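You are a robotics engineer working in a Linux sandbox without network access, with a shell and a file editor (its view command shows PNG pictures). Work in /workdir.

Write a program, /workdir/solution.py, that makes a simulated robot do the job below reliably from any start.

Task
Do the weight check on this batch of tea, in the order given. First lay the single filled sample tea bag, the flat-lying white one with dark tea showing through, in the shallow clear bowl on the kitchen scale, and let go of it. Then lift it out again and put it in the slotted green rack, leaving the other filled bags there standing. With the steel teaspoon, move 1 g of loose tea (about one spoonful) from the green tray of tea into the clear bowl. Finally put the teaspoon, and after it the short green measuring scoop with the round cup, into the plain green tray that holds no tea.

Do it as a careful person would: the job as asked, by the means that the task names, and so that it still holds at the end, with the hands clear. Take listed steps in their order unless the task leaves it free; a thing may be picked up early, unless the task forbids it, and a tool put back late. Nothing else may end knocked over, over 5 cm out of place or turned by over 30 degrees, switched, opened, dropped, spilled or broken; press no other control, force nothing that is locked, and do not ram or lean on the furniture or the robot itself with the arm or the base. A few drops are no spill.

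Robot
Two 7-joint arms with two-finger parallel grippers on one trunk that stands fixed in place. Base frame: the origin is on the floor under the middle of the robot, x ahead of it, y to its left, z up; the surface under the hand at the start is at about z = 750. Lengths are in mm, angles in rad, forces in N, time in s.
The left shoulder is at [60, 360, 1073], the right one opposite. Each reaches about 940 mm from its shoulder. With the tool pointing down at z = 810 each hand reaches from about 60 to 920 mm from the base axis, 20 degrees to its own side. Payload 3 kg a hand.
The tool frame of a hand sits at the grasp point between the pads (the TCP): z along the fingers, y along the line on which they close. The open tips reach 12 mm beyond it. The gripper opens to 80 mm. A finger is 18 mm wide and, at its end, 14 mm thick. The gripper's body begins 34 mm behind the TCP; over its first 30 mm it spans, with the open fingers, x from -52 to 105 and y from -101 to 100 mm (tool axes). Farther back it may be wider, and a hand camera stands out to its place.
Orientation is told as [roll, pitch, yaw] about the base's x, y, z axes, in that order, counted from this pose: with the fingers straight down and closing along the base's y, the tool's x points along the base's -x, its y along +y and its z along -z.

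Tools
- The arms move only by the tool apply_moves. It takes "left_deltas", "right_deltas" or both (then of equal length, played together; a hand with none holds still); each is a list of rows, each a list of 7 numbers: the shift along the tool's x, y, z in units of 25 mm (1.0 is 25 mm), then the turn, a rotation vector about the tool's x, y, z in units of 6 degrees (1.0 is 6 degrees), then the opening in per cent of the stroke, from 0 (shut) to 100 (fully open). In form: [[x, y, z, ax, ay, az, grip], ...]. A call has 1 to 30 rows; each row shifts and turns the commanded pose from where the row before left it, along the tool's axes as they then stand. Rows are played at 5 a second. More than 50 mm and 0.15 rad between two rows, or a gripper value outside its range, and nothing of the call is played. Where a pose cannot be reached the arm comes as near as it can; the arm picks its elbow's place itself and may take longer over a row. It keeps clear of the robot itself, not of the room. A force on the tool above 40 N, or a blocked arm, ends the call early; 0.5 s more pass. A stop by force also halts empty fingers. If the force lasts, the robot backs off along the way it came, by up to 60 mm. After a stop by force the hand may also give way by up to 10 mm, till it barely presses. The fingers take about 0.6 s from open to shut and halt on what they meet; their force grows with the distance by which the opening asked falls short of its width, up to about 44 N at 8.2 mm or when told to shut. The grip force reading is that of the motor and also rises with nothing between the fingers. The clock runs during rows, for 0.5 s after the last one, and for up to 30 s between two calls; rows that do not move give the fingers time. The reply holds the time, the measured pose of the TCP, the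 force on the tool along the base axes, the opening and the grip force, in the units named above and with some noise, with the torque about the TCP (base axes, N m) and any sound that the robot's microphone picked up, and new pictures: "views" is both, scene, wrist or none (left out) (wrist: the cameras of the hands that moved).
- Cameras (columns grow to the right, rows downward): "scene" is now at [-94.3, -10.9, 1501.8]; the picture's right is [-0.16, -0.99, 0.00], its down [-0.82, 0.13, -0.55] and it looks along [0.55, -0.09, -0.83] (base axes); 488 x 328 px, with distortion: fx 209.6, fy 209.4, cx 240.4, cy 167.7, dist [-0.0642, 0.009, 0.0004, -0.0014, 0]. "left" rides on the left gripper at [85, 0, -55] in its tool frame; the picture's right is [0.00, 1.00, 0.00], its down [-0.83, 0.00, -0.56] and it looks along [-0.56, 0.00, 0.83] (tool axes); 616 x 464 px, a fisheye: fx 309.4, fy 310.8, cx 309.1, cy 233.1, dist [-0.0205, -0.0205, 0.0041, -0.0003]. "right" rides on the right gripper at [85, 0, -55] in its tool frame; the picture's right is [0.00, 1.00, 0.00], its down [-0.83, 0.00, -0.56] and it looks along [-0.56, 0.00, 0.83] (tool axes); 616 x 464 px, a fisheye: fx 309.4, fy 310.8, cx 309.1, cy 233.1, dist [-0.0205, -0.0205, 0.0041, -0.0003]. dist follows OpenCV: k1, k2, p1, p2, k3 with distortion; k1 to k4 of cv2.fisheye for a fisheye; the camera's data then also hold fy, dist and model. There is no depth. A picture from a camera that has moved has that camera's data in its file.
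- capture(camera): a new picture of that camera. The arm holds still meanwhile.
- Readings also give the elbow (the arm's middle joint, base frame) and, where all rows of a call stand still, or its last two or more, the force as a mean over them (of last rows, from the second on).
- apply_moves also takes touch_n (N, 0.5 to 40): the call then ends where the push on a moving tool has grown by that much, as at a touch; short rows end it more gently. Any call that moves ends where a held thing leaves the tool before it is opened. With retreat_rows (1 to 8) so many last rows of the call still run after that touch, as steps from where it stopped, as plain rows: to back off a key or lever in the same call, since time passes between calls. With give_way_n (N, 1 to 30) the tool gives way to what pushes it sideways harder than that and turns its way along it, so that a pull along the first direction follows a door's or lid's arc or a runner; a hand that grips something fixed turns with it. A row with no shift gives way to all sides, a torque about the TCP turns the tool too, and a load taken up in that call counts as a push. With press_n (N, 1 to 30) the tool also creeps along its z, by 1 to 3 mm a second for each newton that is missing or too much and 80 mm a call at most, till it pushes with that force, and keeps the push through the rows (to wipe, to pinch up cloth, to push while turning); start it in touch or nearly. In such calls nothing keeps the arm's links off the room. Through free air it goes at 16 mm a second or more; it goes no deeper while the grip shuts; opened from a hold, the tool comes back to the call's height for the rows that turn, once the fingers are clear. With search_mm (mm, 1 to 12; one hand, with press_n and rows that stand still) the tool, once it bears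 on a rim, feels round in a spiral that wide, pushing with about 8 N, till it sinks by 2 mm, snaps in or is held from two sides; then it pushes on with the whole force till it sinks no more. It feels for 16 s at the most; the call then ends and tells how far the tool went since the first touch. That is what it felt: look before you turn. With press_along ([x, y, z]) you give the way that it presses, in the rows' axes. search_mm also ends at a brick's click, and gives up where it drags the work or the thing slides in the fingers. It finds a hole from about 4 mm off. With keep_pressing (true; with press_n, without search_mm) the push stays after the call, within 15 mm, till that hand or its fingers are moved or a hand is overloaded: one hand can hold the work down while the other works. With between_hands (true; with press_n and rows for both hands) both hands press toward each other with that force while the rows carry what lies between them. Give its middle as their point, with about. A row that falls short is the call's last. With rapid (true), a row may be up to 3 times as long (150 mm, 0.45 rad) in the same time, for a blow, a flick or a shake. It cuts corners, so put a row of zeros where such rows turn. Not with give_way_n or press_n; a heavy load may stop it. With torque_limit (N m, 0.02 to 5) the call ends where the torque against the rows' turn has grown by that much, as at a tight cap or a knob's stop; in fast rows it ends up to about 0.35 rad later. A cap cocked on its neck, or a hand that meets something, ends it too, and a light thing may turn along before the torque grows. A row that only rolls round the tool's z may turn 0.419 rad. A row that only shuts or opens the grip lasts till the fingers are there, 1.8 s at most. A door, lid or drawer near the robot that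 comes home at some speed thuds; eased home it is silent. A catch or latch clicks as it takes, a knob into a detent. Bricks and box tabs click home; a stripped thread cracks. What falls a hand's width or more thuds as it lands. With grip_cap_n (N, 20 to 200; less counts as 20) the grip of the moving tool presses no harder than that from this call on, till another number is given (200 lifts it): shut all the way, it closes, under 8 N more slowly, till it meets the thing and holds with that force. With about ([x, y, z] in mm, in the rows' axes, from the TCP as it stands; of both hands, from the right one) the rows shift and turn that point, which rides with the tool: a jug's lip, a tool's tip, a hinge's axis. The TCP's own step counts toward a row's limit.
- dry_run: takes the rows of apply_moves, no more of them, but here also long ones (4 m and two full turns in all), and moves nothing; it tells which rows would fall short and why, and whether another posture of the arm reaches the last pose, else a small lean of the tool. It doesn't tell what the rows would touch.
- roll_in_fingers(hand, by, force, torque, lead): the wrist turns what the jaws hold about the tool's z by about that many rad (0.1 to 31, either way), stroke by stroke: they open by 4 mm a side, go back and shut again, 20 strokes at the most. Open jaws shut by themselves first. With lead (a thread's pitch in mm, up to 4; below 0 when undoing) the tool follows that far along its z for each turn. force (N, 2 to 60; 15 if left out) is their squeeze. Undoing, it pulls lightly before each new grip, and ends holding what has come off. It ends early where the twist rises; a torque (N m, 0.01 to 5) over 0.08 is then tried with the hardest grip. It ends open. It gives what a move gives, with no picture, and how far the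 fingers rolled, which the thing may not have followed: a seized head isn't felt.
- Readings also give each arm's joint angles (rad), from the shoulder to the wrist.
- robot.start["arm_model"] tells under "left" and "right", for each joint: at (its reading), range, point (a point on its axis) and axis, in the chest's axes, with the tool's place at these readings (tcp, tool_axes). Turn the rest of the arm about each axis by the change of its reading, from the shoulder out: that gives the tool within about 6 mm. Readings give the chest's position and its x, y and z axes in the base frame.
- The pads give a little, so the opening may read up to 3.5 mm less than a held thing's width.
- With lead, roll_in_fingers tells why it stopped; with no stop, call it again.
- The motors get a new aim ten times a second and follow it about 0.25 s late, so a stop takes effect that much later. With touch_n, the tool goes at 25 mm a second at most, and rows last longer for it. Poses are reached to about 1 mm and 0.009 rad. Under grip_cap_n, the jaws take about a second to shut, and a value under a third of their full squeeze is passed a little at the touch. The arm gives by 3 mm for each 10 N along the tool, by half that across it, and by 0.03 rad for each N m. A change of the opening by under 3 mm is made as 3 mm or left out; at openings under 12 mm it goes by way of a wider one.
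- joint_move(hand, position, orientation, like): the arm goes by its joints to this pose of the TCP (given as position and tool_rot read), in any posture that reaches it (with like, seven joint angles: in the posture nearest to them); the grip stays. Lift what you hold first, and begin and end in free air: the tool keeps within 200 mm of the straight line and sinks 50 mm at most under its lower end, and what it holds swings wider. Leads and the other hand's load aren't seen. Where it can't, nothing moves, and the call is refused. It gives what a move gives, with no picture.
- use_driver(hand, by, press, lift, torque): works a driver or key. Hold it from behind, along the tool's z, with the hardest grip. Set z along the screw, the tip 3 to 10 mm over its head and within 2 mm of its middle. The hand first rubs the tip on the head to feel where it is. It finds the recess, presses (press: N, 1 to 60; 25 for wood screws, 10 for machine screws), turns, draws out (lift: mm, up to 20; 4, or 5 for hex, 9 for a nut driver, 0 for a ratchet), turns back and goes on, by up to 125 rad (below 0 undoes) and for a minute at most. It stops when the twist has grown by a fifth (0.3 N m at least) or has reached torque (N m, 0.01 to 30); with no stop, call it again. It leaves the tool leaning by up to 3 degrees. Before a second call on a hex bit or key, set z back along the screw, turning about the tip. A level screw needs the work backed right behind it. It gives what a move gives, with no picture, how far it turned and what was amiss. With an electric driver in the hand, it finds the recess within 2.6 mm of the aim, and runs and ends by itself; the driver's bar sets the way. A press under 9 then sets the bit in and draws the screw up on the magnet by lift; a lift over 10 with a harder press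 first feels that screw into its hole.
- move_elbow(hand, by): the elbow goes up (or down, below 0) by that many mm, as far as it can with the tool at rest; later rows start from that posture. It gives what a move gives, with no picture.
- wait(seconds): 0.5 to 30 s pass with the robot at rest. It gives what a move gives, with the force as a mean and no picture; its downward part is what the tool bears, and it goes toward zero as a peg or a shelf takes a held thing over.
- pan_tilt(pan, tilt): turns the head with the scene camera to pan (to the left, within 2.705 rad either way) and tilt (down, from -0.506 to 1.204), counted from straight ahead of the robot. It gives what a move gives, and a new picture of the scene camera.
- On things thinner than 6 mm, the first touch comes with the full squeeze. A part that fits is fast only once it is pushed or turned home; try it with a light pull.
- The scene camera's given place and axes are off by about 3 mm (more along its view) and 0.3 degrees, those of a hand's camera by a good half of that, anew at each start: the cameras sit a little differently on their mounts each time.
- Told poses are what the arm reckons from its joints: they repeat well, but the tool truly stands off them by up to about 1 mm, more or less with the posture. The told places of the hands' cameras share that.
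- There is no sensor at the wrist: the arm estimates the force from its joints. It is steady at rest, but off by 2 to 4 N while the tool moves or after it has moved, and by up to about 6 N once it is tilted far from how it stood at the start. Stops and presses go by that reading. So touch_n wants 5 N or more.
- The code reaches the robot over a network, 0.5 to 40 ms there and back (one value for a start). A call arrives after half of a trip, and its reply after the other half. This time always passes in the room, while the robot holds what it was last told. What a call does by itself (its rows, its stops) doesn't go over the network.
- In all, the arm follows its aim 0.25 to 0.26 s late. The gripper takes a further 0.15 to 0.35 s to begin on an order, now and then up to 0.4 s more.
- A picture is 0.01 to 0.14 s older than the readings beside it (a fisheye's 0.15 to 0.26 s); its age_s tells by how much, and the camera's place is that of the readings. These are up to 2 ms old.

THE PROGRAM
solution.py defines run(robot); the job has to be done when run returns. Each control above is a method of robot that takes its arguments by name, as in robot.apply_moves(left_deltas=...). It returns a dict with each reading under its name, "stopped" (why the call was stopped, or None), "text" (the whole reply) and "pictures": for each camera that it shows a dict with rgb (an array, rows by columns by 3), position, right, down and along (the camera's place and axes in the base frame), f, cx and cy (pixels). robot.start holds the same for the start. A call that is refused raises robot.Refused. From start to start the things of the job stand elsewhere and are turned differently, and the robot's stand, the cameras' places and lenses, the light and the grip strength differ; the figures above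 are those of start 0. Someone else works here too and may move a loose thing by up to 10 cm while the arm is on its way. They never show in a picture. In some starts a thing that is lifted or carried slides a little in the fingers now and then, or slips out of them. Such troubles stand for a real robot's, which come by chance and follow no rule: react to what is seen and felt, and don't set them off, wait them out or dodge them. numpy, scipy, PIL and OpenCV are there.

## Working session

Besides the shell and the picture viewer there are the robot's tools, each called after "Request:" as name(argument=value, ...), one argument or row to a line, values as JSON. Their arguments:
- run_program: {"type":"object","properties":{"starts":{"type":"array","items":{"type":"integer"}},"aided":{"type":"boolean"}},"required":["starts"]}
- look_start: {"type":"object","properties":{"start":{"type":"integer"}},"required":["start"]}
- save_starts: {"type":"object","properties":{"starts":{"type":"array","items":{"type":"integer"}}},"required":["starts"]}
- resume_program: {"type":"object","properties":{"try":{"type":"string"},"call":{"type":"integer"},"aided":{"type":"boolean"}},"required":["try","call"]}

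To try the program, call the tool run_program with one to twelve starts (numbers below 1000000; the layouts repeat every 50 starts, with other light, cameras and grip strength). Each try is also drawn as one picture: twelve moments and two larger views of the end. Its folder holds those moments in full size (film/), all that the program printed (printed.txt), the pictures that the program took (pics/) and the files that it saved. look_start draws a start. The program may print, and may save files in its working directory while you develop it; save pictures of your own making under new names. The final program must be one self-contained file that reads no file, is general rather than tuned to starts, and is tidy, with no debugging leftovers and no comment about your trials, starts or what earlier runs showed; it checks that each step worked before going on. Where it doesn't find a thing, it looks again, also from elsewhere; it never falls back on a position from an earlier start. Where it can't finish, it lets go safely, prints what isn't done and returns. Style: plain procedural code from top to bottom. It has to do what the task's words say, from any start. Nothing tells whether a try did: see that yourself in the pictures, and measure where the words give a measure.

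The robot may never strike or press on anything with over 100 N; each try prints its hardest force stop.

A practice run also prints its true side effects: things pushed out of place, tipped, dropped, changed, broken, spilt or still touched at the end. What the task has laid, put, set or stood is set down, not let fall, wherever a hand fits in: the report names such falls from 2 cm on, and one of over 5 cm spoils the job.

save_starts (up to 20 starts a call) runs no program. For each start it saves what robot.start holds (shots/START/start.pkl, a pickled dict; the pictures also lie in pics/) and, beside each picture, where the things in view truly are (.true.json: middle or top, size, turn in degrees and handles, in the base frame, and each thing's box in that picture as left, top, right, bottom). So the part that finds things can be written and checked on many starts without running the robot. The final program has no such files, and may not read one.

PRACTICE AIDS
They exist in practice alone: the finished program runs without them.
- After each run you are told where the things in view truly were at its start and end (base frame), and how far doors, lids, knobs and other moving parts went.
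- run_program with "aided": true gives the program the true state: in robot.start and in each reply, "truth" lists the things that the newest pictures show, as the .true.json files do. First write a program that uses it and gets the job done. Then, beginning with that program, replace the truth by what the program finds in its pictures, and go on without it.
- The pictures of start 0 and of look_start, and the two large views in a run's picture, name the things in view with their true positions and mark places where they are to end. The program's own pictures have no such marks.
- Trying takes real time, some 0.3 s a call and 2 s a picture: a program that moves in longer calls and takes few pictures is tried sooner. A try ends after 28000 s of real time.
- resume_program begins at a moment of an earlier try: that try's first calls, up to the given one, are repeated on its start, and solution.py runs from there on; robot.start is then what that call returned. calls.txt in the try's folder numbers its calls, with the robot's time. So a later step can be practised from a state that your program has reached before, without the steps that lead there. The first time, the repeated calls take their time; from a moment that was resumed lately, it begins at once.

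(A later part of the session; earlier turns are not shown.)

Request:
run_program(
  starts=[501,506,512,518,521,527,532,538,542,546],
)

```text
start 501: the program ran to its end; ended at 644 s after 416 calls; force stops 0; side effects: none; picture: runs/089_start501/film.png
truly, at the start (base frame, mm): sample tea bag middle [590.0, 117.0, 757.0], turned -90.0 degrees; weighing bowl middle [729.0, -264.0, 801.0], turned -90.0 degrees; slotted rack middle [801.0, 315.0, 781.0], turned -90.0 degrees; teaspoon middle [552.0, -93.0, 757.0], turned -29.0 degrees; tea tray middle [802.0, -80.0, 780.0], turned -89.0 degrees; bright green tray middle [791.0, 86.0, 780.0], turned -87.0 degrees; measuring scoop middle [542.0, -210.0, 763.0], turned -22.0 degrees; filled tea bag middle [703.0, 223.0, 825.0], turned -89.0 degrees; filled tea bag middle [723.0, 223.0, 825.0], turned -90.0 degrees; filled tea bag middle [740.0, 223.0, 824.0], turned -89.0 degrees; filled tea bag middle [710.0, 299.0, 825.0], turned -89.0 degrees; filled tea bag middle [757.0, 222.0, 826.0], turned -90.0 degrees; tare button middle [639.0, -251.0, 772.0], slid to -0.0 (shut 0.0, open 2.0); filled tea bag middle [727.0, 298.0, 826.0], turned -91.0 degrees; power button middle [645.0, -231.0, 772.0], slid to -0.0 (shut 0.0, open 2.0); filled tea bag middle [748.0, 299.0, 824.0], turned -89.0 degrees
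truly, at the end (base frame, mm): sample tea bag middle [630.0, 256.0, 782.0]; weighing bowl middle [730.0, -262.0, 801.0], turned -91.0 degrees; slotted rack middle [801.0, 315.0, 781.0], turned -90.0 degrees; teaspoon middle [778.0, 61.0, 761.0], turned 3.0 degrees; tea tray middle [802.0, -80.0, 780.0], turned -89.0 degrees; bright green tray middle [791.0, 86.0, 780.0], turned -87.0 degrees; measuring scoop middle [725.0, 91.0, 767.0], turned 29.0 degrees; tare button middle [639.0, -251.0, 772.0], slid to -0.0 (shut 0.0, open 2.0); power button middle [645.0, -231.0, 772.0], slid to -0.0 (shut 0.0, open 2.0); empty tea bag middle [676.0, -402.0, 756.0]; empty tea bag middle [677.0, -407.0, 758.0]; kitchen scale middle [706.0, -258.0, 766.0], turned -105.0 degrees; empty tea bag middle [687.0, -416.0, 757.0]; pink basket middle [747.0, -413.0, 786.0], turned -91.0 degrees; empty tea bag middle [766.0, -416.0, 797.0]; bag bundle middle [795.0, -414.0, 798.0], turned -91.0 degrees
truly, parts that move: tare button slides from 0 (shut) to 2 (open) mm: -0 at the start, -0 to -0 on the way, -0 at the end; power button slides from 0 (shut) to 2 (open) mm: -0 at the start, -0 to -0 on the way, -0 at the end
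put_bag_in_rack: there is no room to take the bag
put_bag_in_rack: there is no room to take the bag
put_bag_in_rack: the rack seems to have been moved
put_bag_in_rack: the rack seems to have been moved
tea in the bowl: about 0.92 g
done

start 506: the program ran to its end; ended at 1277 s after 913 calls; force stops 0; side effects: sample bag was dropped, not set down; sample tea bag was let fall 10 cm into its place; picture: runs/089_start506/film.png
truly, at the start (base frame, mm): sample tea bag middle [540.0, 67.0, 757.0], turned -90.0 degrees; weighing bowl middle [679.0, -314.0, 801.0], turned -90.0 degrees; slotted rack middle [751.0, 265.0, 781.0], turned -90.0 degrees; teaspoon middle [469.0, -72.0, 757.0], turned 98.0 degrees; tea tray middle [752.0, -130.0, 780.0], turned -89.0 degrees; bright green tray middle [741.0, 36.0, 780.0], turned -87.0 degrees; measuring scoop middle [476.0, -275.0, 763.0], turned -108.0 degrees; tare button middle [589.0, -301.0, 772.0], slid to -0.0 (shut 0.0, open 2.0); power button middle [595.0, -281.0, 772.0], slid to -0.0 (shut 0.0, open 2.0); filled tea bag middle [653.0, 173.0, 825.0], turned -89.0 degrees; filled tea bag middle [673.0, 173.0, 825.0], turned -90.0 degrees; filled tea bag middle [660.0, 249.0, 825.0], turned -89.0 degrees; filled tea bag middle [690.0, 173.0, 824.0], turned -89.0 degrees; filled tea bag middle [677.0, 248.0, 826.0], turned -91.0 degrees; filled tea bag middle [707.0, 172.0, 826.0], turned -90.0 degrees; filled tea bag middle [698.0, 249.0, 824.0], turned -89.0 degrees
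truly, at the end (base frame, mm): sample tea bag middle [576.0, -277.0, 771.0]; weighing bowl middle [679.0, -313.0, 801.0], turned -89.0 degrees; slotted rack middle [751.0, 265.0, 781.0], turned -90.0 degrees; teaspoon middle [469.0, -72.0, 757.0], turned 98.0 degrees; tea tray middle [752.0, -130.0, 780.0], turned -89.0 degrees; bright green tray middle [741.0, 36.0, 780.0], turned -87.0 degrees; measuring scoop middle [476.0, -275.0, 763.0], turned -108.0 degrees; tare button middle [589.0, -301.0, 772.0], slid to -0.0 (shut 0.0, open 2.0); power button middle [595.0, -281.0, 772.0], slid to -0.0 (shut 0.0, open 2.0); kitchen scale middle [656.0, -308.0, 766.0], turned -105.0 degrees; empty tea bag middle [626.0, -452.0, 756.0]; empty tea bag middle [627.0, -457.0, 758.0]; empty tea bag middle [637.0, -466.0, 757.0]; pink basket middle [697.0, -463.0, 786.0], turned -91.0 degrees; empty tea bag middle [716.0, -466.0, 797.0]; bag bundle middle [745.0, -464.0, 798.0], turned -91.0 degrees
truly, parts that move: tare button slides from 0 (shut) to 2 (open) mm: -0 at the start, -0 to -0 on the way, -0 at the end; power button slides from 0 (shut) to 2 (open) mm: -0 at the start, -0 to -0 on the way, -0 at the end
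put_bag_in_rack: there is no room to take the bag
put_bag_in_rack: stopped in row 6 (right hand): the held thing left the tool; the commanded pose is now the measured one
put_bag_in_rack: the bag cannot be made out
put_bag_in_rack: the bag cannot be made out
put_bag_in_rack: the bag cannot be made out
put_bag_in_rack: the bag cannot be made out
put_bag_in_rack: the bag cannot be made out
put_bag_in_rack: the bag cannot be made out
put_bag_in_rack: the bag cannot be made out
put_bag_in_rack: the bag cannot be made out
put_bag_in_rack: the bag cannot be made out
put_bag_in_rack: the bag cannot be made out
not done: put the sample bag in the rack; spoon 1 g of tea into the bowl; put the teaspoon in the plain tray; put the scoop in the plain tray

start 512: the program ran to its end; ended at 446 s after 273 calls; force stops 0; side effects: none; picture: runs/089_start512/film.png
truly, at the start (base frame, mm): sample tea bag middle [590.0, 67.0, 757.0], turned -90.0 degrees; weighing bowl middle [729.0, -314.0, 801.0], turned -90.0 degrees; slotted rack middle [801.0, 265.0, 781.0], turned -90.0 degrees; teaspoon middle [582.0, -112.0, 757.0], turned -76.0 degrees; tea tray middle [802.0, -130.0, 780.0], turned -88.0 degrees; bright green tray middle [791.0, 36.0, 780.0], turned -87.0 degrees; measuring scoop middle [541.0, -479.0, 763.0], turned 101.0 degrees; filled tea bag middle [703.0, 173.0, 825.0], turned -89.0 degrees; filled tea bag middle [723.0, 174.0, 825.0], turned -90.0 degrees; filled tea bag middle [740.0, 173.0, 824.0], turned -89.0 degrees; tare button middle [639.0, -301.0, 772.0], slid to -0.0 (shut 0.0, open 2.0); filled tea bag middle [710.0, 250.0, 825.0], turned -89.0 degrees; power button middle [645.0, -281.0, 772.0], slid to -0.0 (shut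 0.0, open 2.0); filled tea bag middle [757.0, 172.0, 826.0], turned -90.0 degrees; filled tea bag middle [727.0, 249.0, 826.0], turned -91.0 degrees; filled tea bag middle [778.0, 173.0, 825.0], turned -91.0 degrees
truly, at the end (base frame, mm): sample tea bag middle [629.0, 225.0, 782.0]; weighing bowl middle [729.0, -314.0, 801.0], turned -90.0 degrees; slotted rack middle [801.0, 265.0, 781.0], turned -90.0 degrees; teaspoon middle [817.0, 11.0, 761.0], turned 3.0 degrees; tea tray middle [802.0, -130.0, 780.0], turned -88.0 degrees; bright green tray middle [789.0, 37.0, 780.0], turned -87.0 degrees; measuring scoop middle [713.0, 33.0, 767.0], turned 2.0 degrees; tare button middle [639.0, -301.0, 772.0], slid to -0.0 (shut 0.0, open 2.0); power button middle [645.0, -281.0, 772.0], slid to -0.0 (shut 0.0, open 2.0); kitchen scale middle [706.0, -308.0, 766.0], turned -105.0 degrees; empty tea bag middle [677.0, -456.0, 758.0]; empty tea bag middle [687.0, -466.0, 757.0]; pink basket middle [747.0, -462.0, 786.0], turned -91.0 degrees; empty tea bag middle [766.0, -465.0, 797.0]; bag bundle middle [795.0, -464.0, 798.0], turned -91.0 degrees
truly, parts that move: tare button slides from 0 (shut) to 2 (open) mm: -0 at the start, -0 to -0 on the way, -0 at the end; power button slides from 0 (shut) to 2 (open) mm: -0 at the start, -0 to -0 on the way, -0 at the end
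tea in the bowl: about 0.92 g
done

start 518: the program ran to its end; ended at 488 s after 311 calls; force stops 0; side effects: none; picture: runs/089_start518/film.png
truly, at the start (base frame, mm): sample tea bag middle [490.0, 17.0, 757.0], turned -90.0 degrees; weighing bowl middle [629.0, -364.0, 801.0], turned -90.0 degrees; slotted rack middle [701.0, 215.0, 781.0], turned -90.0 degrees; teaspoon middle [443.0, -277.0, 757.0], turned -104.0 degrees; tea tray middle [702.0, -180.0, 780.0], turned -88.0 degrees; bright green tray middle [691.0, -14.0, 780.0], turned -87.0 degrees; measuring scoop middle [439.0, -522.0, 763.0], turned -66.0 degrees; tare button middle [539.0, -351.0, 772.0], slid to -0.0 (shut 0.0, open 2.0); power button middle [545.0, -331.0, 772.0], slid to -0.0 (shut 0.0, open 2.0); kitchen scale middle [606.0, -358.0, 766.0], turned -105.0 degrees; filled tea bag middle [657.0, 122.0, 826.0], turned -90.0 degrees; filled tea bag middle [678.0, 123.0, 825.0], turned -91.0 degrees; filled tea bag middle [640.0, 123.0, 824.0], turned -89.0 degrees; filled tea bag middle [695.0, 123.0, 825.0], turned -90.0 degrees; filled tea bag middle [623.0, 124.0, 825.0], turned -90.0 degrees; empty tea bag middle [576.0, -502.0, 756.0]
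truly, at the end (base frame, mm): sample tea bag middle [550.0, 165.0, 783.0]; weighing bowl middle [629.0, -364.0, 801.0], turned -90.0 degrees; slotted rack middle [701.0, 216.0, 781.0], turned -90.0 degrees; teaspoon middle [719.0, -36.0, 761.0], turned 3.0 degrees; tea tray middle [702.0, -180.0, 780.0], turned -88.0 degrees; bright green tray middle [691.0, -14.0, 780.0], turned -87.0 degrees; measuring scoop middle [606.0, -17.0, 767.0], turned 169.0 degrees; power button middle [545.0, -331.0, 772.0], slid to -0.0 (shut 0.0, open 2.0); tare button middle [539.0, -351.0, 772.0], slid to -0.0 (shut 0.0, open 2.0); kitchen scale middle [606.0, -358.0, 766.0], turned -105.0 degrees; empty tea bag middle [576.0, -502.0, 756.0]; empty tea bag middle [577.0, -506.0, 758.0]; empty tea bag middle [587.0, -516.0, 757.0]; empty tea bag middle [666.0, -515.0, 797.0]; pink basket middle [647.0, -512.0, 786.0], turned -91.0 degrees; bag bundle middle [695.0, -514.0, 798.0], turned -91.0 degrees
truly, parts that move: tare button slides from 0 (shut) to 2 (open) mm: -0 at the start, -0 to -0 on the way, -0 at the end; power button slides from 0 (shut) to 2 (open) mm: -0 at the start, -0 to -0 on the way, -0 at the end
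dose_tea: stopped in row 8 (right hand): the held thing left the tool; the commanded pose is now the measured one
tea in the bowl: about 1.01 g
done

start 521: the program ran to its end; ended at 1136 s after 663 calls; force stops 0; side effects: none; picture: runs/089_start521/film.png
truly, at the start (base frame, mm): sample tea bag middle [590.0, 117.0, 757.0], turned -90.0 degrees; weighing bowl middle [729.0, -264.0, 801.0], turned -90.0 degrees; slotted rack middle [801.0, 315.0, 781.0], turned -90.0 degrees; teaspoon middle [548.0, -79.0, 757.0], turned -121.0 degrees; tea tray middle [802.0, -80.0, 780.0], turned -88.0 degrees; bright green tray middle [791.0, 86.0, 780.0], turned -87.0 degrees; measuring scoop middle [549.0, -200.0, 763.0], turned 0.0 degrees; tare button middle [639.0, -251.0, 772.0], slid to -0.0 (shut 0.0, open 2.0); power button middle [645.0, -231.0, 772.0], slid to -0.0 (shut 0.0, open 2.0); filled tea bag middle [703.0, 223.0, 825.0], turned -89.0 degrees; filled tea bag middle [723.0, 224.0, 825.0], turned -90.0 degrees; filled tea bag middle [740.0, 223.0, 824.0], turned -89.0 degrees; kitchen scale middle [706.0, -258.0, 766.0], turned -105.0 degrees; filled tea bag middle [710.0, 300.0, 825.0], turned -89.0 degrees; filled tea bag middle [757.0, 222.0, 826.0], turned -90.0 degrees; filled tea bag middle [727.0, 299.0, 826.0], turned -91.0 degrees
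truly, at the end (base frame, mm): sample tea bag middle [635.0, 256.0, 781.0]; weighing bowl middle [729.0, -262.0, 801.0], turned -90.0 degrees; slotted rack middle [801.0, 315.0, 781.0], turned -90.0 degrees; teaspoon middle [770.0, 57.0, 761.0], turned 3.0 degrees; tea tray middle [802.0, -80.0, 780.0], turned -88.0 degrees; bright green tray middle [791.0, 86.0, 780.0], turned -87.0 degrees; measuring scoop middle [727.0, 89.0, 767.0], turned 28.0 degrees; tare button middle [639.0, -251.0, 772.0], slid to -0.0 (shut 0.0, open 2.0); power button middle [645.0, -231.0, 772.0], slid to -0.0 (shut 0.0, open 2.0); empty tea bag middle [676.0, -402.0, 756.0]; empty tea bag middle [677.0, -406.0, 758.0]; kitchen scale middle [706.0, -258.0, 766.0], turned -105.0 degrees; empty tea bag middle [687.0, -416.0, 757.0]; pink basket middle [747.0, -412.0, 786.0], turned -91.0 degrees; empty tea bag middle [766.0, -415.0, 797.0]; bag bundle middle [795.0, -414.0, 798.0], turned -91.0 degrees
truly, parts that move: tare button slides from 0 (shut) to 2 (open) mm: -0 at the start, -0 to -0 on the way, -0 at the end; power button slides from 0 (shut) to 2 (open) mm: -0 at the start, -0 to -0 on the way, -0 at the end
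put_bag_in_rack: the rack seems to have been moved
put_bag_in_rack: the rack seems to have been moved
dose_tea: stopped in row 5 (right hand): the held thing left the tool; the commanded pose is now the measured one
tea in the bowl: about 1.01 g
done

start 527: the program ran to its end; ended at 1445 s after 799 calls; force stops 0; side effects: none; picture: runs/089_start527/film.png
truly, at the start (base frame, mm): sample tea bag middle [540.0, 67.0, 757.0], turned -90.0 degrees; weighing bowl middle [679.0, -314.0, 801.0], turned -90.0 degrees; slotted rack middle [751.0, 265.0, 781.0], turned -90.0 degrees; teaspoon middle [500.0, -68.0, 757.0], turned 137.0 degrees; tea tray middle [880.0, -219.0, 780.0], turned 0.0 degrees; bright green tray middle [741.0, 36.0, 780.0], turned -87.0 degrees; measuring scoop middle [475.0, -311.0, 763.0], turned 5.0 degrees; power button middle [595.0, -281.0, 772.0], slid to -0.0 (shut 0.0, open 2.0); tare button middle [589.0, -301.0, 772.0], slid to -0.0 (shut 0.0, open 2.0); kitchen scale middle [656.0, -308.0, 766.0], turned -105.0 degrees; filled tea bag middle [653.0, 173.0, 825.0], turned -89.0 degrees; filled tea bag middle [673.0, 173.0, 825.0], turned -90.0 degrees; filled tea bag middle [690.0, 173.0, 824.0], turned -89.0 degrees; filled tea bag middle [660.0, 249.0, 825.0], turned -89.0 degrees; filled tea bag middle [677.0, 248.0, 826.0], turned -91.0 degrees; filled tea bag middle [707.0, 172.0, 826.0], turned -90.0 degrees
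truly, at the end (base frame, mm): sample tea bag middle [582.0, 226.0, 782.0]; weighing bowl middle [679.0, -315.0, 801.0], turned -90.0 degrees; slotted rack middle [751.0, 265.0, 781.0], turned -90.0 degrees; teaspoon middle [770.0, 10.0, 761.0], turned 2.0 degrees; tea tray middle [880.0, -219.0, 780.0], turned 0.0 degrees; bright green tray middle [741.0, 36.0, 780.0], turned -87.0 degrees; measuring scoop middle [672.0, 45.0, 767.0], turned 58.0 degrees; tare button middle [589.0, -301.0, 772.0], slid to -0.0 (shut 0.0, open 2.0); power button middle [595.0, -281.0, 772.0], slid to -0.0 (shut 0.0, open 2.0); kitchen scale middle [656.0, -308.0, 766.0], turned -105.0 degrees; empty tea bag middle [626.0, -452.0, 756.0]; empty tea bag middle [627.0, -457.0, 758.0]; empty tea bag middle [637.0, -466.0, 757.0]; pink basket middle [697.0, -463.0, 786.0], turned -91.0 degrees; empty tea bag middle [716.0, -466.0, 797.0]; bag bundle middle [745.0, -464.0, 798.0], turned -91.0 degrees
truly, parts that move: power button slides from 0 (shut) to 2 (open) mm: -0 at the start, -0 to -0 on the way, -0 at the end; tare button slides from 0 (shut) to 2 (open) mm: -0 at the start, -0 to -0 on the way, -0 at the end
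tea in the bowl: about 1.01 g
done

start 532: the program ran to its end; ended at 520 s after 315 calls; force stops 0; side effects: none; picture: runs/089_start532/film.png
truly, at the start (base frame, mm): sample tea bag middle [540.0, 17.0, 757.0], turned -90.0 degrees; weighing bowl middle [679.0, -364.0, 801.0], turned -90.0 degrees; slotted rack middle [751.0, 215.0, 781.0], turned -90.0 degrees; teaspoon middle [531.0, -151.0, 757.0], turned -115.0 degrees; tea tray middle [752.0, -180.0, 780.0], turned -88.0 degrees; bright green tray middle [741.0, -14.0, 780.0], turned -87.0 degrees; measuring scoop middle [478.0, -278.0, 763.0], turned 88.0 degrees; tare button middle [589.0, -351.0, 772.0], slid to -0.0 (shut 0.0, open 2.0); power button middle [595.0, -331.0, 772.0], slid to -0.0 (shut 0.0, open 2.0); kitchen scale middle [656.0, -358.0, 766.0], turned -105.0 degrees; empty tea bag middle [626.0, -502.0, 756.0]; empty tea bag middle [627.0, -506.0, 758.0]; empty tea bag middle [637.0, -516.0, 757.0]; empty tea bag middle [716.0, -515.0, 797.0]; pink basket middle [697.0, -512.0, 786.0], turned -91.0 degrees; filled tea bag middle [653.0, 123.0, 825.0], turned -89.0 degrees
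truly, at the end (base frame, mm): sample tea bag middle [600.0, 169.0, 781.0]; weighing bowl middle [679.0, -364.0, 801.0], turned -90.0 degrees; slotted rack middle [751.0, 216.0, 781.0], turned -90.0 degrees; teaspoon middle [772.0, -36.0, 761.0], turned 3.0 degrees; tea tray middle [752.0, -180.0, 780.0], turned -88.0 degrees; bright green tray middle [741.0, -14.0, 780.0], turned -87.0 degrees; measuring scoop middle [672.0, -6.0, 767.0], turned 57.0 degrees; power button middle [595.0, -331.0, 772.0], slid to -0.0 (shut 0.0, open 2.0); tare button middle [589.0, -351.0, 772.0], slid to -0.0 (shut 0.0, open 2.0); kitchen scale middle [656.0, -358.0, 766.0], turned -105.0 degrees; empty tea bag middle [627.0, -506.0, 758.0]; empty tea bag middle [637.0, -516.0, 757.0]; pink basket middle [697.0, -512.0, 786.0], turned -91.0 degrees; empty tea bag middle [716.0, -515.0, 797.0]; bag bundle middle [745.0, -514.0, 798.0], turned -91.0 degrees; filled tea bag middle [667.0, 274.0, 826.0], turned -89.0 degrees
truly, parts that move: tare button slides from 0 (shut) to 2 (open) mm: -0 at the start, -0 to -0 on the way, -0 at the end; power button slides from 0 (shut) to 2 (open) mm: -0 at the start, -0 to -0 on the way, -0 at the end
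tea in the bowl: about 0.92 g
done

start 538: the program ran to its end; ended at 502 s after 307 calls; force stops 0; side effects: none; picture: runs/089_start538/film.png
truly, at the start (base frame, mm): sample tea bag middle [490.0, 17.0, 757.0], turned -90.0 degrees; weighing bowl middle [629.0, -364.0, 801.0], turned -90.0 degrees; slotted rack middle [701.0, 215.0, 781.0], turned -90.0 degrees; teaspoon middle [432.0, -128.0, 757.0], turned 74.0 degrees; tea tray middle [702.0, -180.0, 780.0], turned -88.0 degrees; bright green tray middle [691.0, -14.0, 780.0], turned -87.0 degrees; measuring scoop middle [444.0, -301.0, 763.0], turned -152.0 degrees; filled tea bag middle [603.0, 123.0, 825.0], turned -89.0 degrees; filled tea bag middle [623.0, 124.0, 825.0], turned -90.0 degrees; filled tea bag middle [640.0, 123.0, 824.0], turned -89.0 degrees; filled tea bag middle [657.0, 122.0, 826.0], turned -90.0 degrees; filled tea bag middle [610.0, 200.0, 825.0], turned -89.0 degrees; filled tea bag middle [678.0, 123.0, 825.0], turned -91.0 degrees; filled tea bag middle [627.0, 199.0, 826.0], turned -91.0 degrees; filled tea bag middle [647.0, 199.0, 824.0], turned -89.0 degrees; filled tea bag middle [695.0, 123.0, 825.0], turned -90.0 degrees
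truly, at the end (base frame, mm): sample tea bag middle [539.0, 172.0, 781.0]; weighing bowl middle [629.0, -364.0, 801.0], turned -90.0 degrees; slotted rack middle [701.0, 215.0, 781.0], turned -90.0 degrees; teaspoon middle [721.0, -39.0, 761.0], turned 3.0 degrees; tea tray middle [702.0, -180.0, 780.0], turned -88.0 degrees; bright green tray middle [691.0, -14.0, 780.0], turned -87.0 degrees; measuring scoop middle [610.0, -26.0, 767.0], turned -122.0 degrees; power button middle [545.0, -331.0, 772.0], slid to -0.0 (shut 0.0, open 2.0); tare button middle [539.0, -351.0, 772.0], slid to -0.0 (shut 0.0, open 2.0); kitchen scale middle [606.0, -358.0, 766.0], turned -105.0 degrees; empty tea bag middle [576.0, -502.0, 756.0]; empty tea bag middle [577.0, -506.0, 758.0]; empty tea bag middle [587.0, -516.0, 757.0]; empty tea bag middle [666.0, -515.0, 797.0]; pink basket middle [647.0, -512.0, 786.0], turned -91.0 degrees; bag bundle middle [695.0, -514.0, 798.0], turned -91.0 degrees
truly, parts that move: tare button slides from 0 (shut) to 2 (open) mm: -0 at the start, -0 to -0 on the way, -0 at the end; power button slides from 0 (shut) to 2 (open) mm: -0 at the start, -0 to -0 on the way, -0 at the end
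tea in the bowl: about 0.92 g
done

start 542: the program ran to its end; ended at 520 s after 312 calls; force stops 0; side effects: none; picture: runs/089_start542/film.png
truly, at the start (base frame, mm): sample tea bag middle [490.0, 117.0, 757.0], turned -90.0 degrees; weighing bowl middle [629.0, -264.0, 801.0], turned -90.0 degrees; slotted rack middle [701.0, 315.0, 781.0], turned -90.0 degrees; teaspoon middle [442.0, -15.0, 757.0], turned 67.0 degrees; tea tray middle [702.0, -80.0, 780.0], turned -89.0 degrees; bright green tray middle [691.0, 86.0, 780.0], turned -87.0 degrees; measuring scoop middle [424.0, -355.0, 763.0], turned 59.0 degrees; filled tea bag middle [603.0, 223.0, 825.0], turned -89.0 degrees; filled tea bag middle [623.0, 223.0, 825.0], turned -90.0 degrees; filled tea bag middle [640.0, 223.0, 824.0], turned -89.0 degrees; filled tea bag middle [657.0, 222.0, 826.0], turned -90.0 degrees; filled tea bag middle [678.0, 223.0, 825.0], turned -91.0 degrees; tare button middle [539.0, -251.0, 772.0], slid to -0.0 (shut 0.0, open 2.0); filled tea bag middle [610.0, 299.0, 825.0], turned -89.0 degrees; power button middle [545.0, -231.0, 772.0], slid to -0.0 (shut 0.0, open 2.0); filled tea bag middle [627.0, 299.0, 826.0], turned -91.0 degrees
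truly, at the end (base frame, mm): sample tea bag middle [534.0, 272.0, 781.0]; weighing bowl middle [630.0, -265.0, 801.0], turned -90.0 degrees; slotted rack middle [701.0, 315.0, 781.0], turned -90.0 degrees; teaspoon middle [722.0, 62.0, 761.0], turned 3.0 degrees; tea tray middle [702.0, -80.0, 780.0], turned -89.0 degrees; bright green tray middle [691.0, 86.0, 780.0], turned -87.0 degrees; measuring scoop middle [612.0, 95.0, 767.0], turned 110.0 degrees; tare button middle [539.0, -251.0, 772.0], slid to -0.0 (shut 0.0, open 2.0); power button middle [545.0, -231.0, 772.0], slid to -0.0 (shut 0.0, open 2.0); kitchen scale middle [606.0, -258.0, 766.0], turned -105.0 degrees; empty tea bag middle [576.0, -402.0, 756.0]; empty tea bag middle [577.0, -407.0, 758.0]; empty tea bag middle [587.0, -416.0, 757.0]; empty tea bag middle [666.0, -416.0, 797.0]; pink basket middle [647.0, -413.0, 786.0], turned -91.0 degrees; bag bundle middle [695.0, -414.0, 798.0], turned -91.0 degrees
truly, parts that move: tare button slides from 0 (shut) to 2 (open) mm: -0 at the start, -0 to -0 on the way, -0 at the end; power button slides from 0 (shut) to 2 (open) mm: -0 at the start, -0 to -0 on the way, -0 at the end
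tea in the bowl: about 0.92 g
done

start 546: the program ran to its end; ended at 1125 s after 647 calls; force stops 0; side effects: none; picture: runs/089_start546/film.png
truly, at the start (base frame, mm): sample tea bag middle [590.0, 17.0, 757.0], turned -90.0 degrees; weighing bowl middle [729.0, -364.0, 801.0], turned -90.0 degrees; slotted rack middle [801.0, 215.0, 781.0], turned -90.0 degrees; teaspoon middle [554.0, -168.0, 757.0], turned -174.0 degrees; tea tray middle [936.0, -260.0, 780.0], turned 1.0 degrees; bright green tray middle [791.0, -14.0, 780.0], turned -87.0 degrees; measuring scoop middle [527.0, -337.0, 763.0], turned 104.0 degrees; tare button middle [639.0, -351.0, 772.0], slid to -0.0 (shut 0.0, open 2.0); power button middle [645.0, -331.0, 772.0], slid to -0.0 (shut 0.0, open 2.0); empty tea bag middle [676.0, -502.0, 756.0]; empty tea bag middle [677.0, -506.0, 758.0]; kitchen scale middle [706.0, -358.0, 766.0], turned -105.0 degrees; empty tea bag middle [687.0, -516.0, 757.0]; empty tea bag middle [766.0, -515.0, 797.0]; pink basket middle [747.0, -512.0, 786.0], turned -91.0 degrees; bag bundle middle [795.0, -514.0, 798.0], turned -91.0 degrees
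truly, at the end (base frame, mm): sample tea bag middle [645.0, 164.0, 782.0]; weighing bowl middle [730.0, -363.0, 801.0], turned -91.0 degrees; slotted rack middle [801.0, 216.0, 781.0], turned -90.0 degrees; teaspoon middle [810.0, -39.0, 761.0], turned 4.0 degrees; tea tray middle [891.0, -259.0, 780.0], turned 1.0 degrees; bright green tray middle [791.0, -14.0, 780.0], turned -87.0 degrees; measuring scoop middle [718.0, -6.0, 767.0], turned 75.0 degrees; kitchen scale middle [706.0, -358.0, 766.0], turned -105.0 degrees; empty tea bag middle [677.0, -506.0, 758.0]; empty tea bag middle [687.0, -516.0, 757.0]; pink basket middle [747.0, -512.0, 786.0], turned -91.0 degrees; empty tea bag middle [766.0, -515.0, 797.0]
truly, parts that move: tare button slides from 0 (shut) to 2 (open) mm: -0 at the start, -0 to -0 on the way, -0 at the end; power button slides from 0 (shut) to 2 (open) mm: -0 at the start, -0 to -0 on the way, -0 at the end
tea in the bowl: about 1.01 g
done
```

```bash
cd /workdir; ls runs/089_start506/pics/*.png | xargs -n1 basename | head -60 | tr '\n' ' '; echo; ls runs/089_start501/pics/*.png | xargs -n1 basename | head -60 | tr '\n' ' '
```

```text
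000_left.png 000_right.png 000_scene.png 004_right.png 008_right.png 011_right.png 015_right.png 018_right.png 022_right.png 026_right.png 030_right.png 033_right.png 041_right.png 056_right.png 064_right.png 068_right.png 072_right.png 075_right.png 079_right.png 085_right.png 096_right.png 104_right.png 108_right.png 112_right.png 116_right.png 119_right.png 124_right.png 139_right.png 143_right.png 146_right.png 149_right.png 152_right.png 156_right.png 159_right.png 162_right.png 166_right.png 169_right.png 172_right.png 175_right.png 179_right.png 182_right.png 186_right.png 189_right.png 192_right.png 195_right.png 198_right.png 202_right.png 205_right.png 209_right.png 212_right.png 215_right.png 218_right.png 221_right.png 226_right.png 229_right.png 232_right.png 235_right.png 238_right.png 242_right.png 245_right.png 
000_left.png 000_right.png 000_scene.png 004_right.png 008_right.png 011_right.png 015_right.png 018_right.png 022_right.png 026_right.png 030_right.png 033_right.png 041_right.png 056_right.png 064_right.png 068_right.png 072_right.png 076_right.png 079_right.png 085_right.png 096_right.png 104_right.png 108_right.png 112_right.png 116_right.png 119_right.png 124_right.png 136_right.png 144_right.png 147_right.png 152_right.png 155_right.png 158_right.png 164_right.png 175_right.png 182_right.png 186_right.png 190_right.png 206_right.png 218_right.png 222_right.png 225_right.png 230_right.png 241_right.png 248_right.png 251_right.png 256_right.png 270_right.png 282_right.png 286_right.png 289_right.png 294_right.png 307_right.png 314_right.png 317_right.png 320_right.png 323_right.png 327_right.png 330_right.png 333_right.png xargs: basename: terminated by signal 13
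xargs: basename: terminated by signal 13
```

View /workdir/runs/089_start506/film.png

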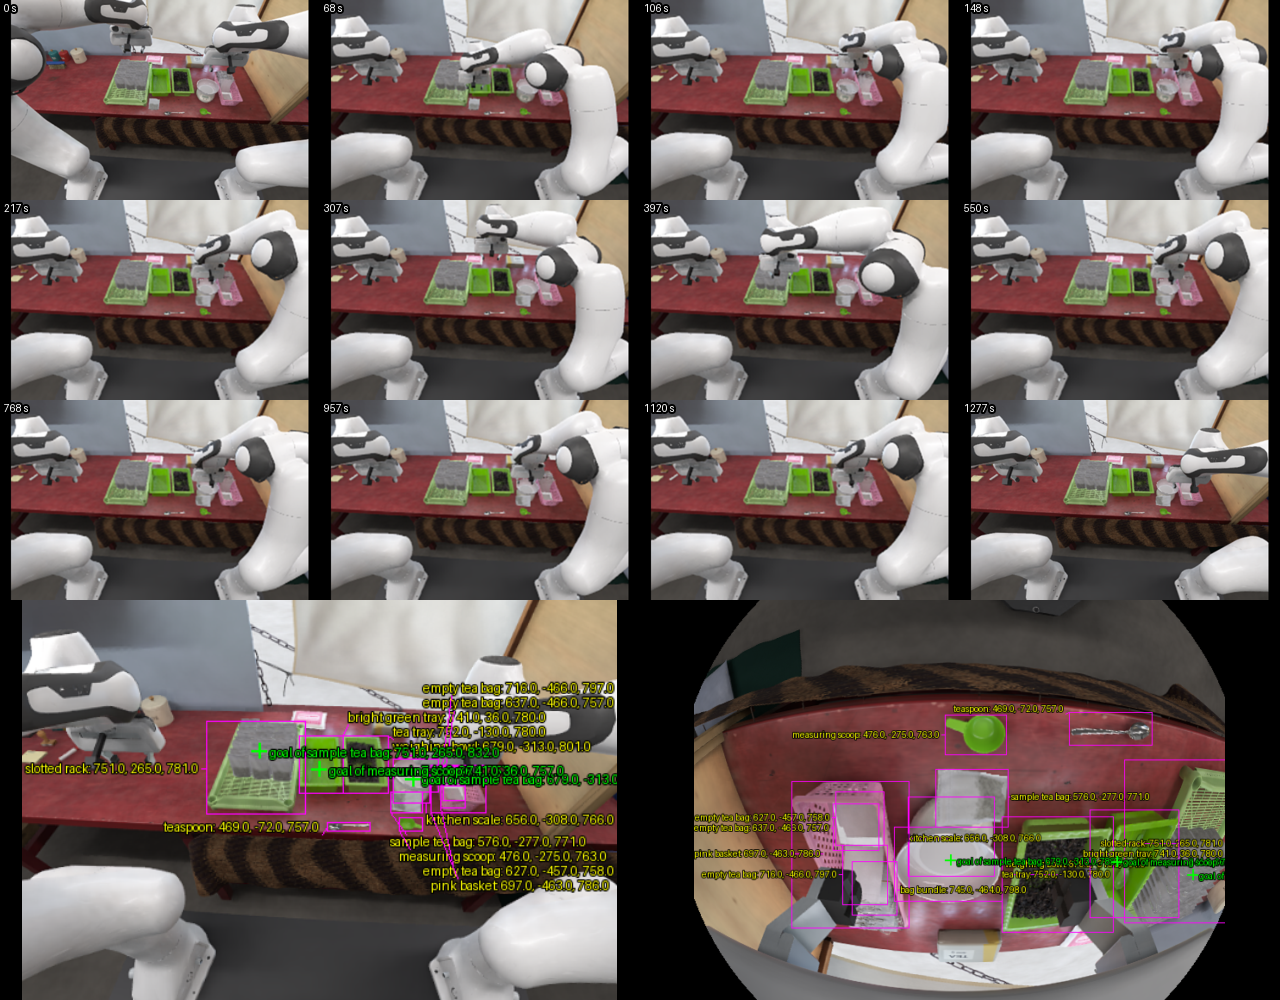

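```bash
cd /workdir; python3 - <<'E'
import cv2,numpy as np
def m(s,ns,out):
    T=[]
    for n in ns:
        im=cv2.imread(f'runs/089_start{s}/pics/{n:03d}_right.png'); im=cv2.resize(im,None,fx=.65,fy=.65,interpolation=cv2.INTER_AREA)
        cv2.putText(im,f'{s} {n}',(5,18),0,.6,(0,255,255),2); T.append(im)
    return T
T=m(506,[68,72,85,96,112,116,119,124,139,143,146,149],0)
cv2.imwrite('view/a.png',np.vstack([np.hstack(T[i:i+4]) for i in range(0,12,4)]))
T=m(501,[68,72,85,96,112,116,119,124,136,144,147,152,155,158,164,175],0)
cv2.imwrite('view/b.png',np.vstack([np.hstack(T[i:i+4]) for i in range(0,16,4)]))
E
sed -n 64,142p runs/089_start506/calls.txt | awk '{printf "%s:%s:%s ", $1,$2,substr($4,1,4)}'
```

```text
64:118.7:appl 65:118.7:capt 66:120.0:dry_ 67:120.5:dry_ 68:123.5:appl 69:124.2:appl 70:124.2:capt 71:125.5:appl 72:127.2:appl 73:129.6:appl 74:131.7:appl 75:132.8:appl 76:134.6:appl 77:134.7:dry_ 78:135.4:appl 79:136.1:appl 80:136.1:capt 81:137.6:appl 82:139.3:appl 83:140.8:appl 84:142.1:appl 85:145.1:appl 86:145.8:appl 87:145.8:capt 88:147.9:appl 89:148.6:appl 90:148.6:capt 91:150.1:appl 92:154.2:appl 93:155.0:appl 94:155.0:capt 95:159.4:appl 96:160.2:appl 97:160.2:capt 98:161.0:appl 99:161.7:appl 100:161.8:capt 101:162.4:dry_ 102:162.5:dry_ 103:163.8:appl 104:164.5:appl 105:164.5:capt 106:166.0:appl 107:167.7:appl 108:170.0:appl 109:171.9:appl 110:173.1:appl 111:174.8:appl 112:174.9:dry_ 113:176.5:appl 114:177.4:appl 115:179.1:appl 116:183.1:appl 117:183.8:appl 118:183.8:capt 119:188.3:appl 120:189.0:appl 121:189.1:capt 122:190.7:appl 123:191.4:appl 124:191.4:capt 125:193.4:appl 126:194.1:appl 127:194.1:capt 128:195.5:appl 129:196.3:appl 130:196.3:capt 131:198.9:appl 132:199.6:appl 133:199.6:capt 134:201.8:appl 135:203.2:appl 136:203.3:capt 137:205.2:appl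 138:205.9:appl 139:205.9:capt 140:216.6:appl 141:217.4:appl 142:217.4:capt 
```

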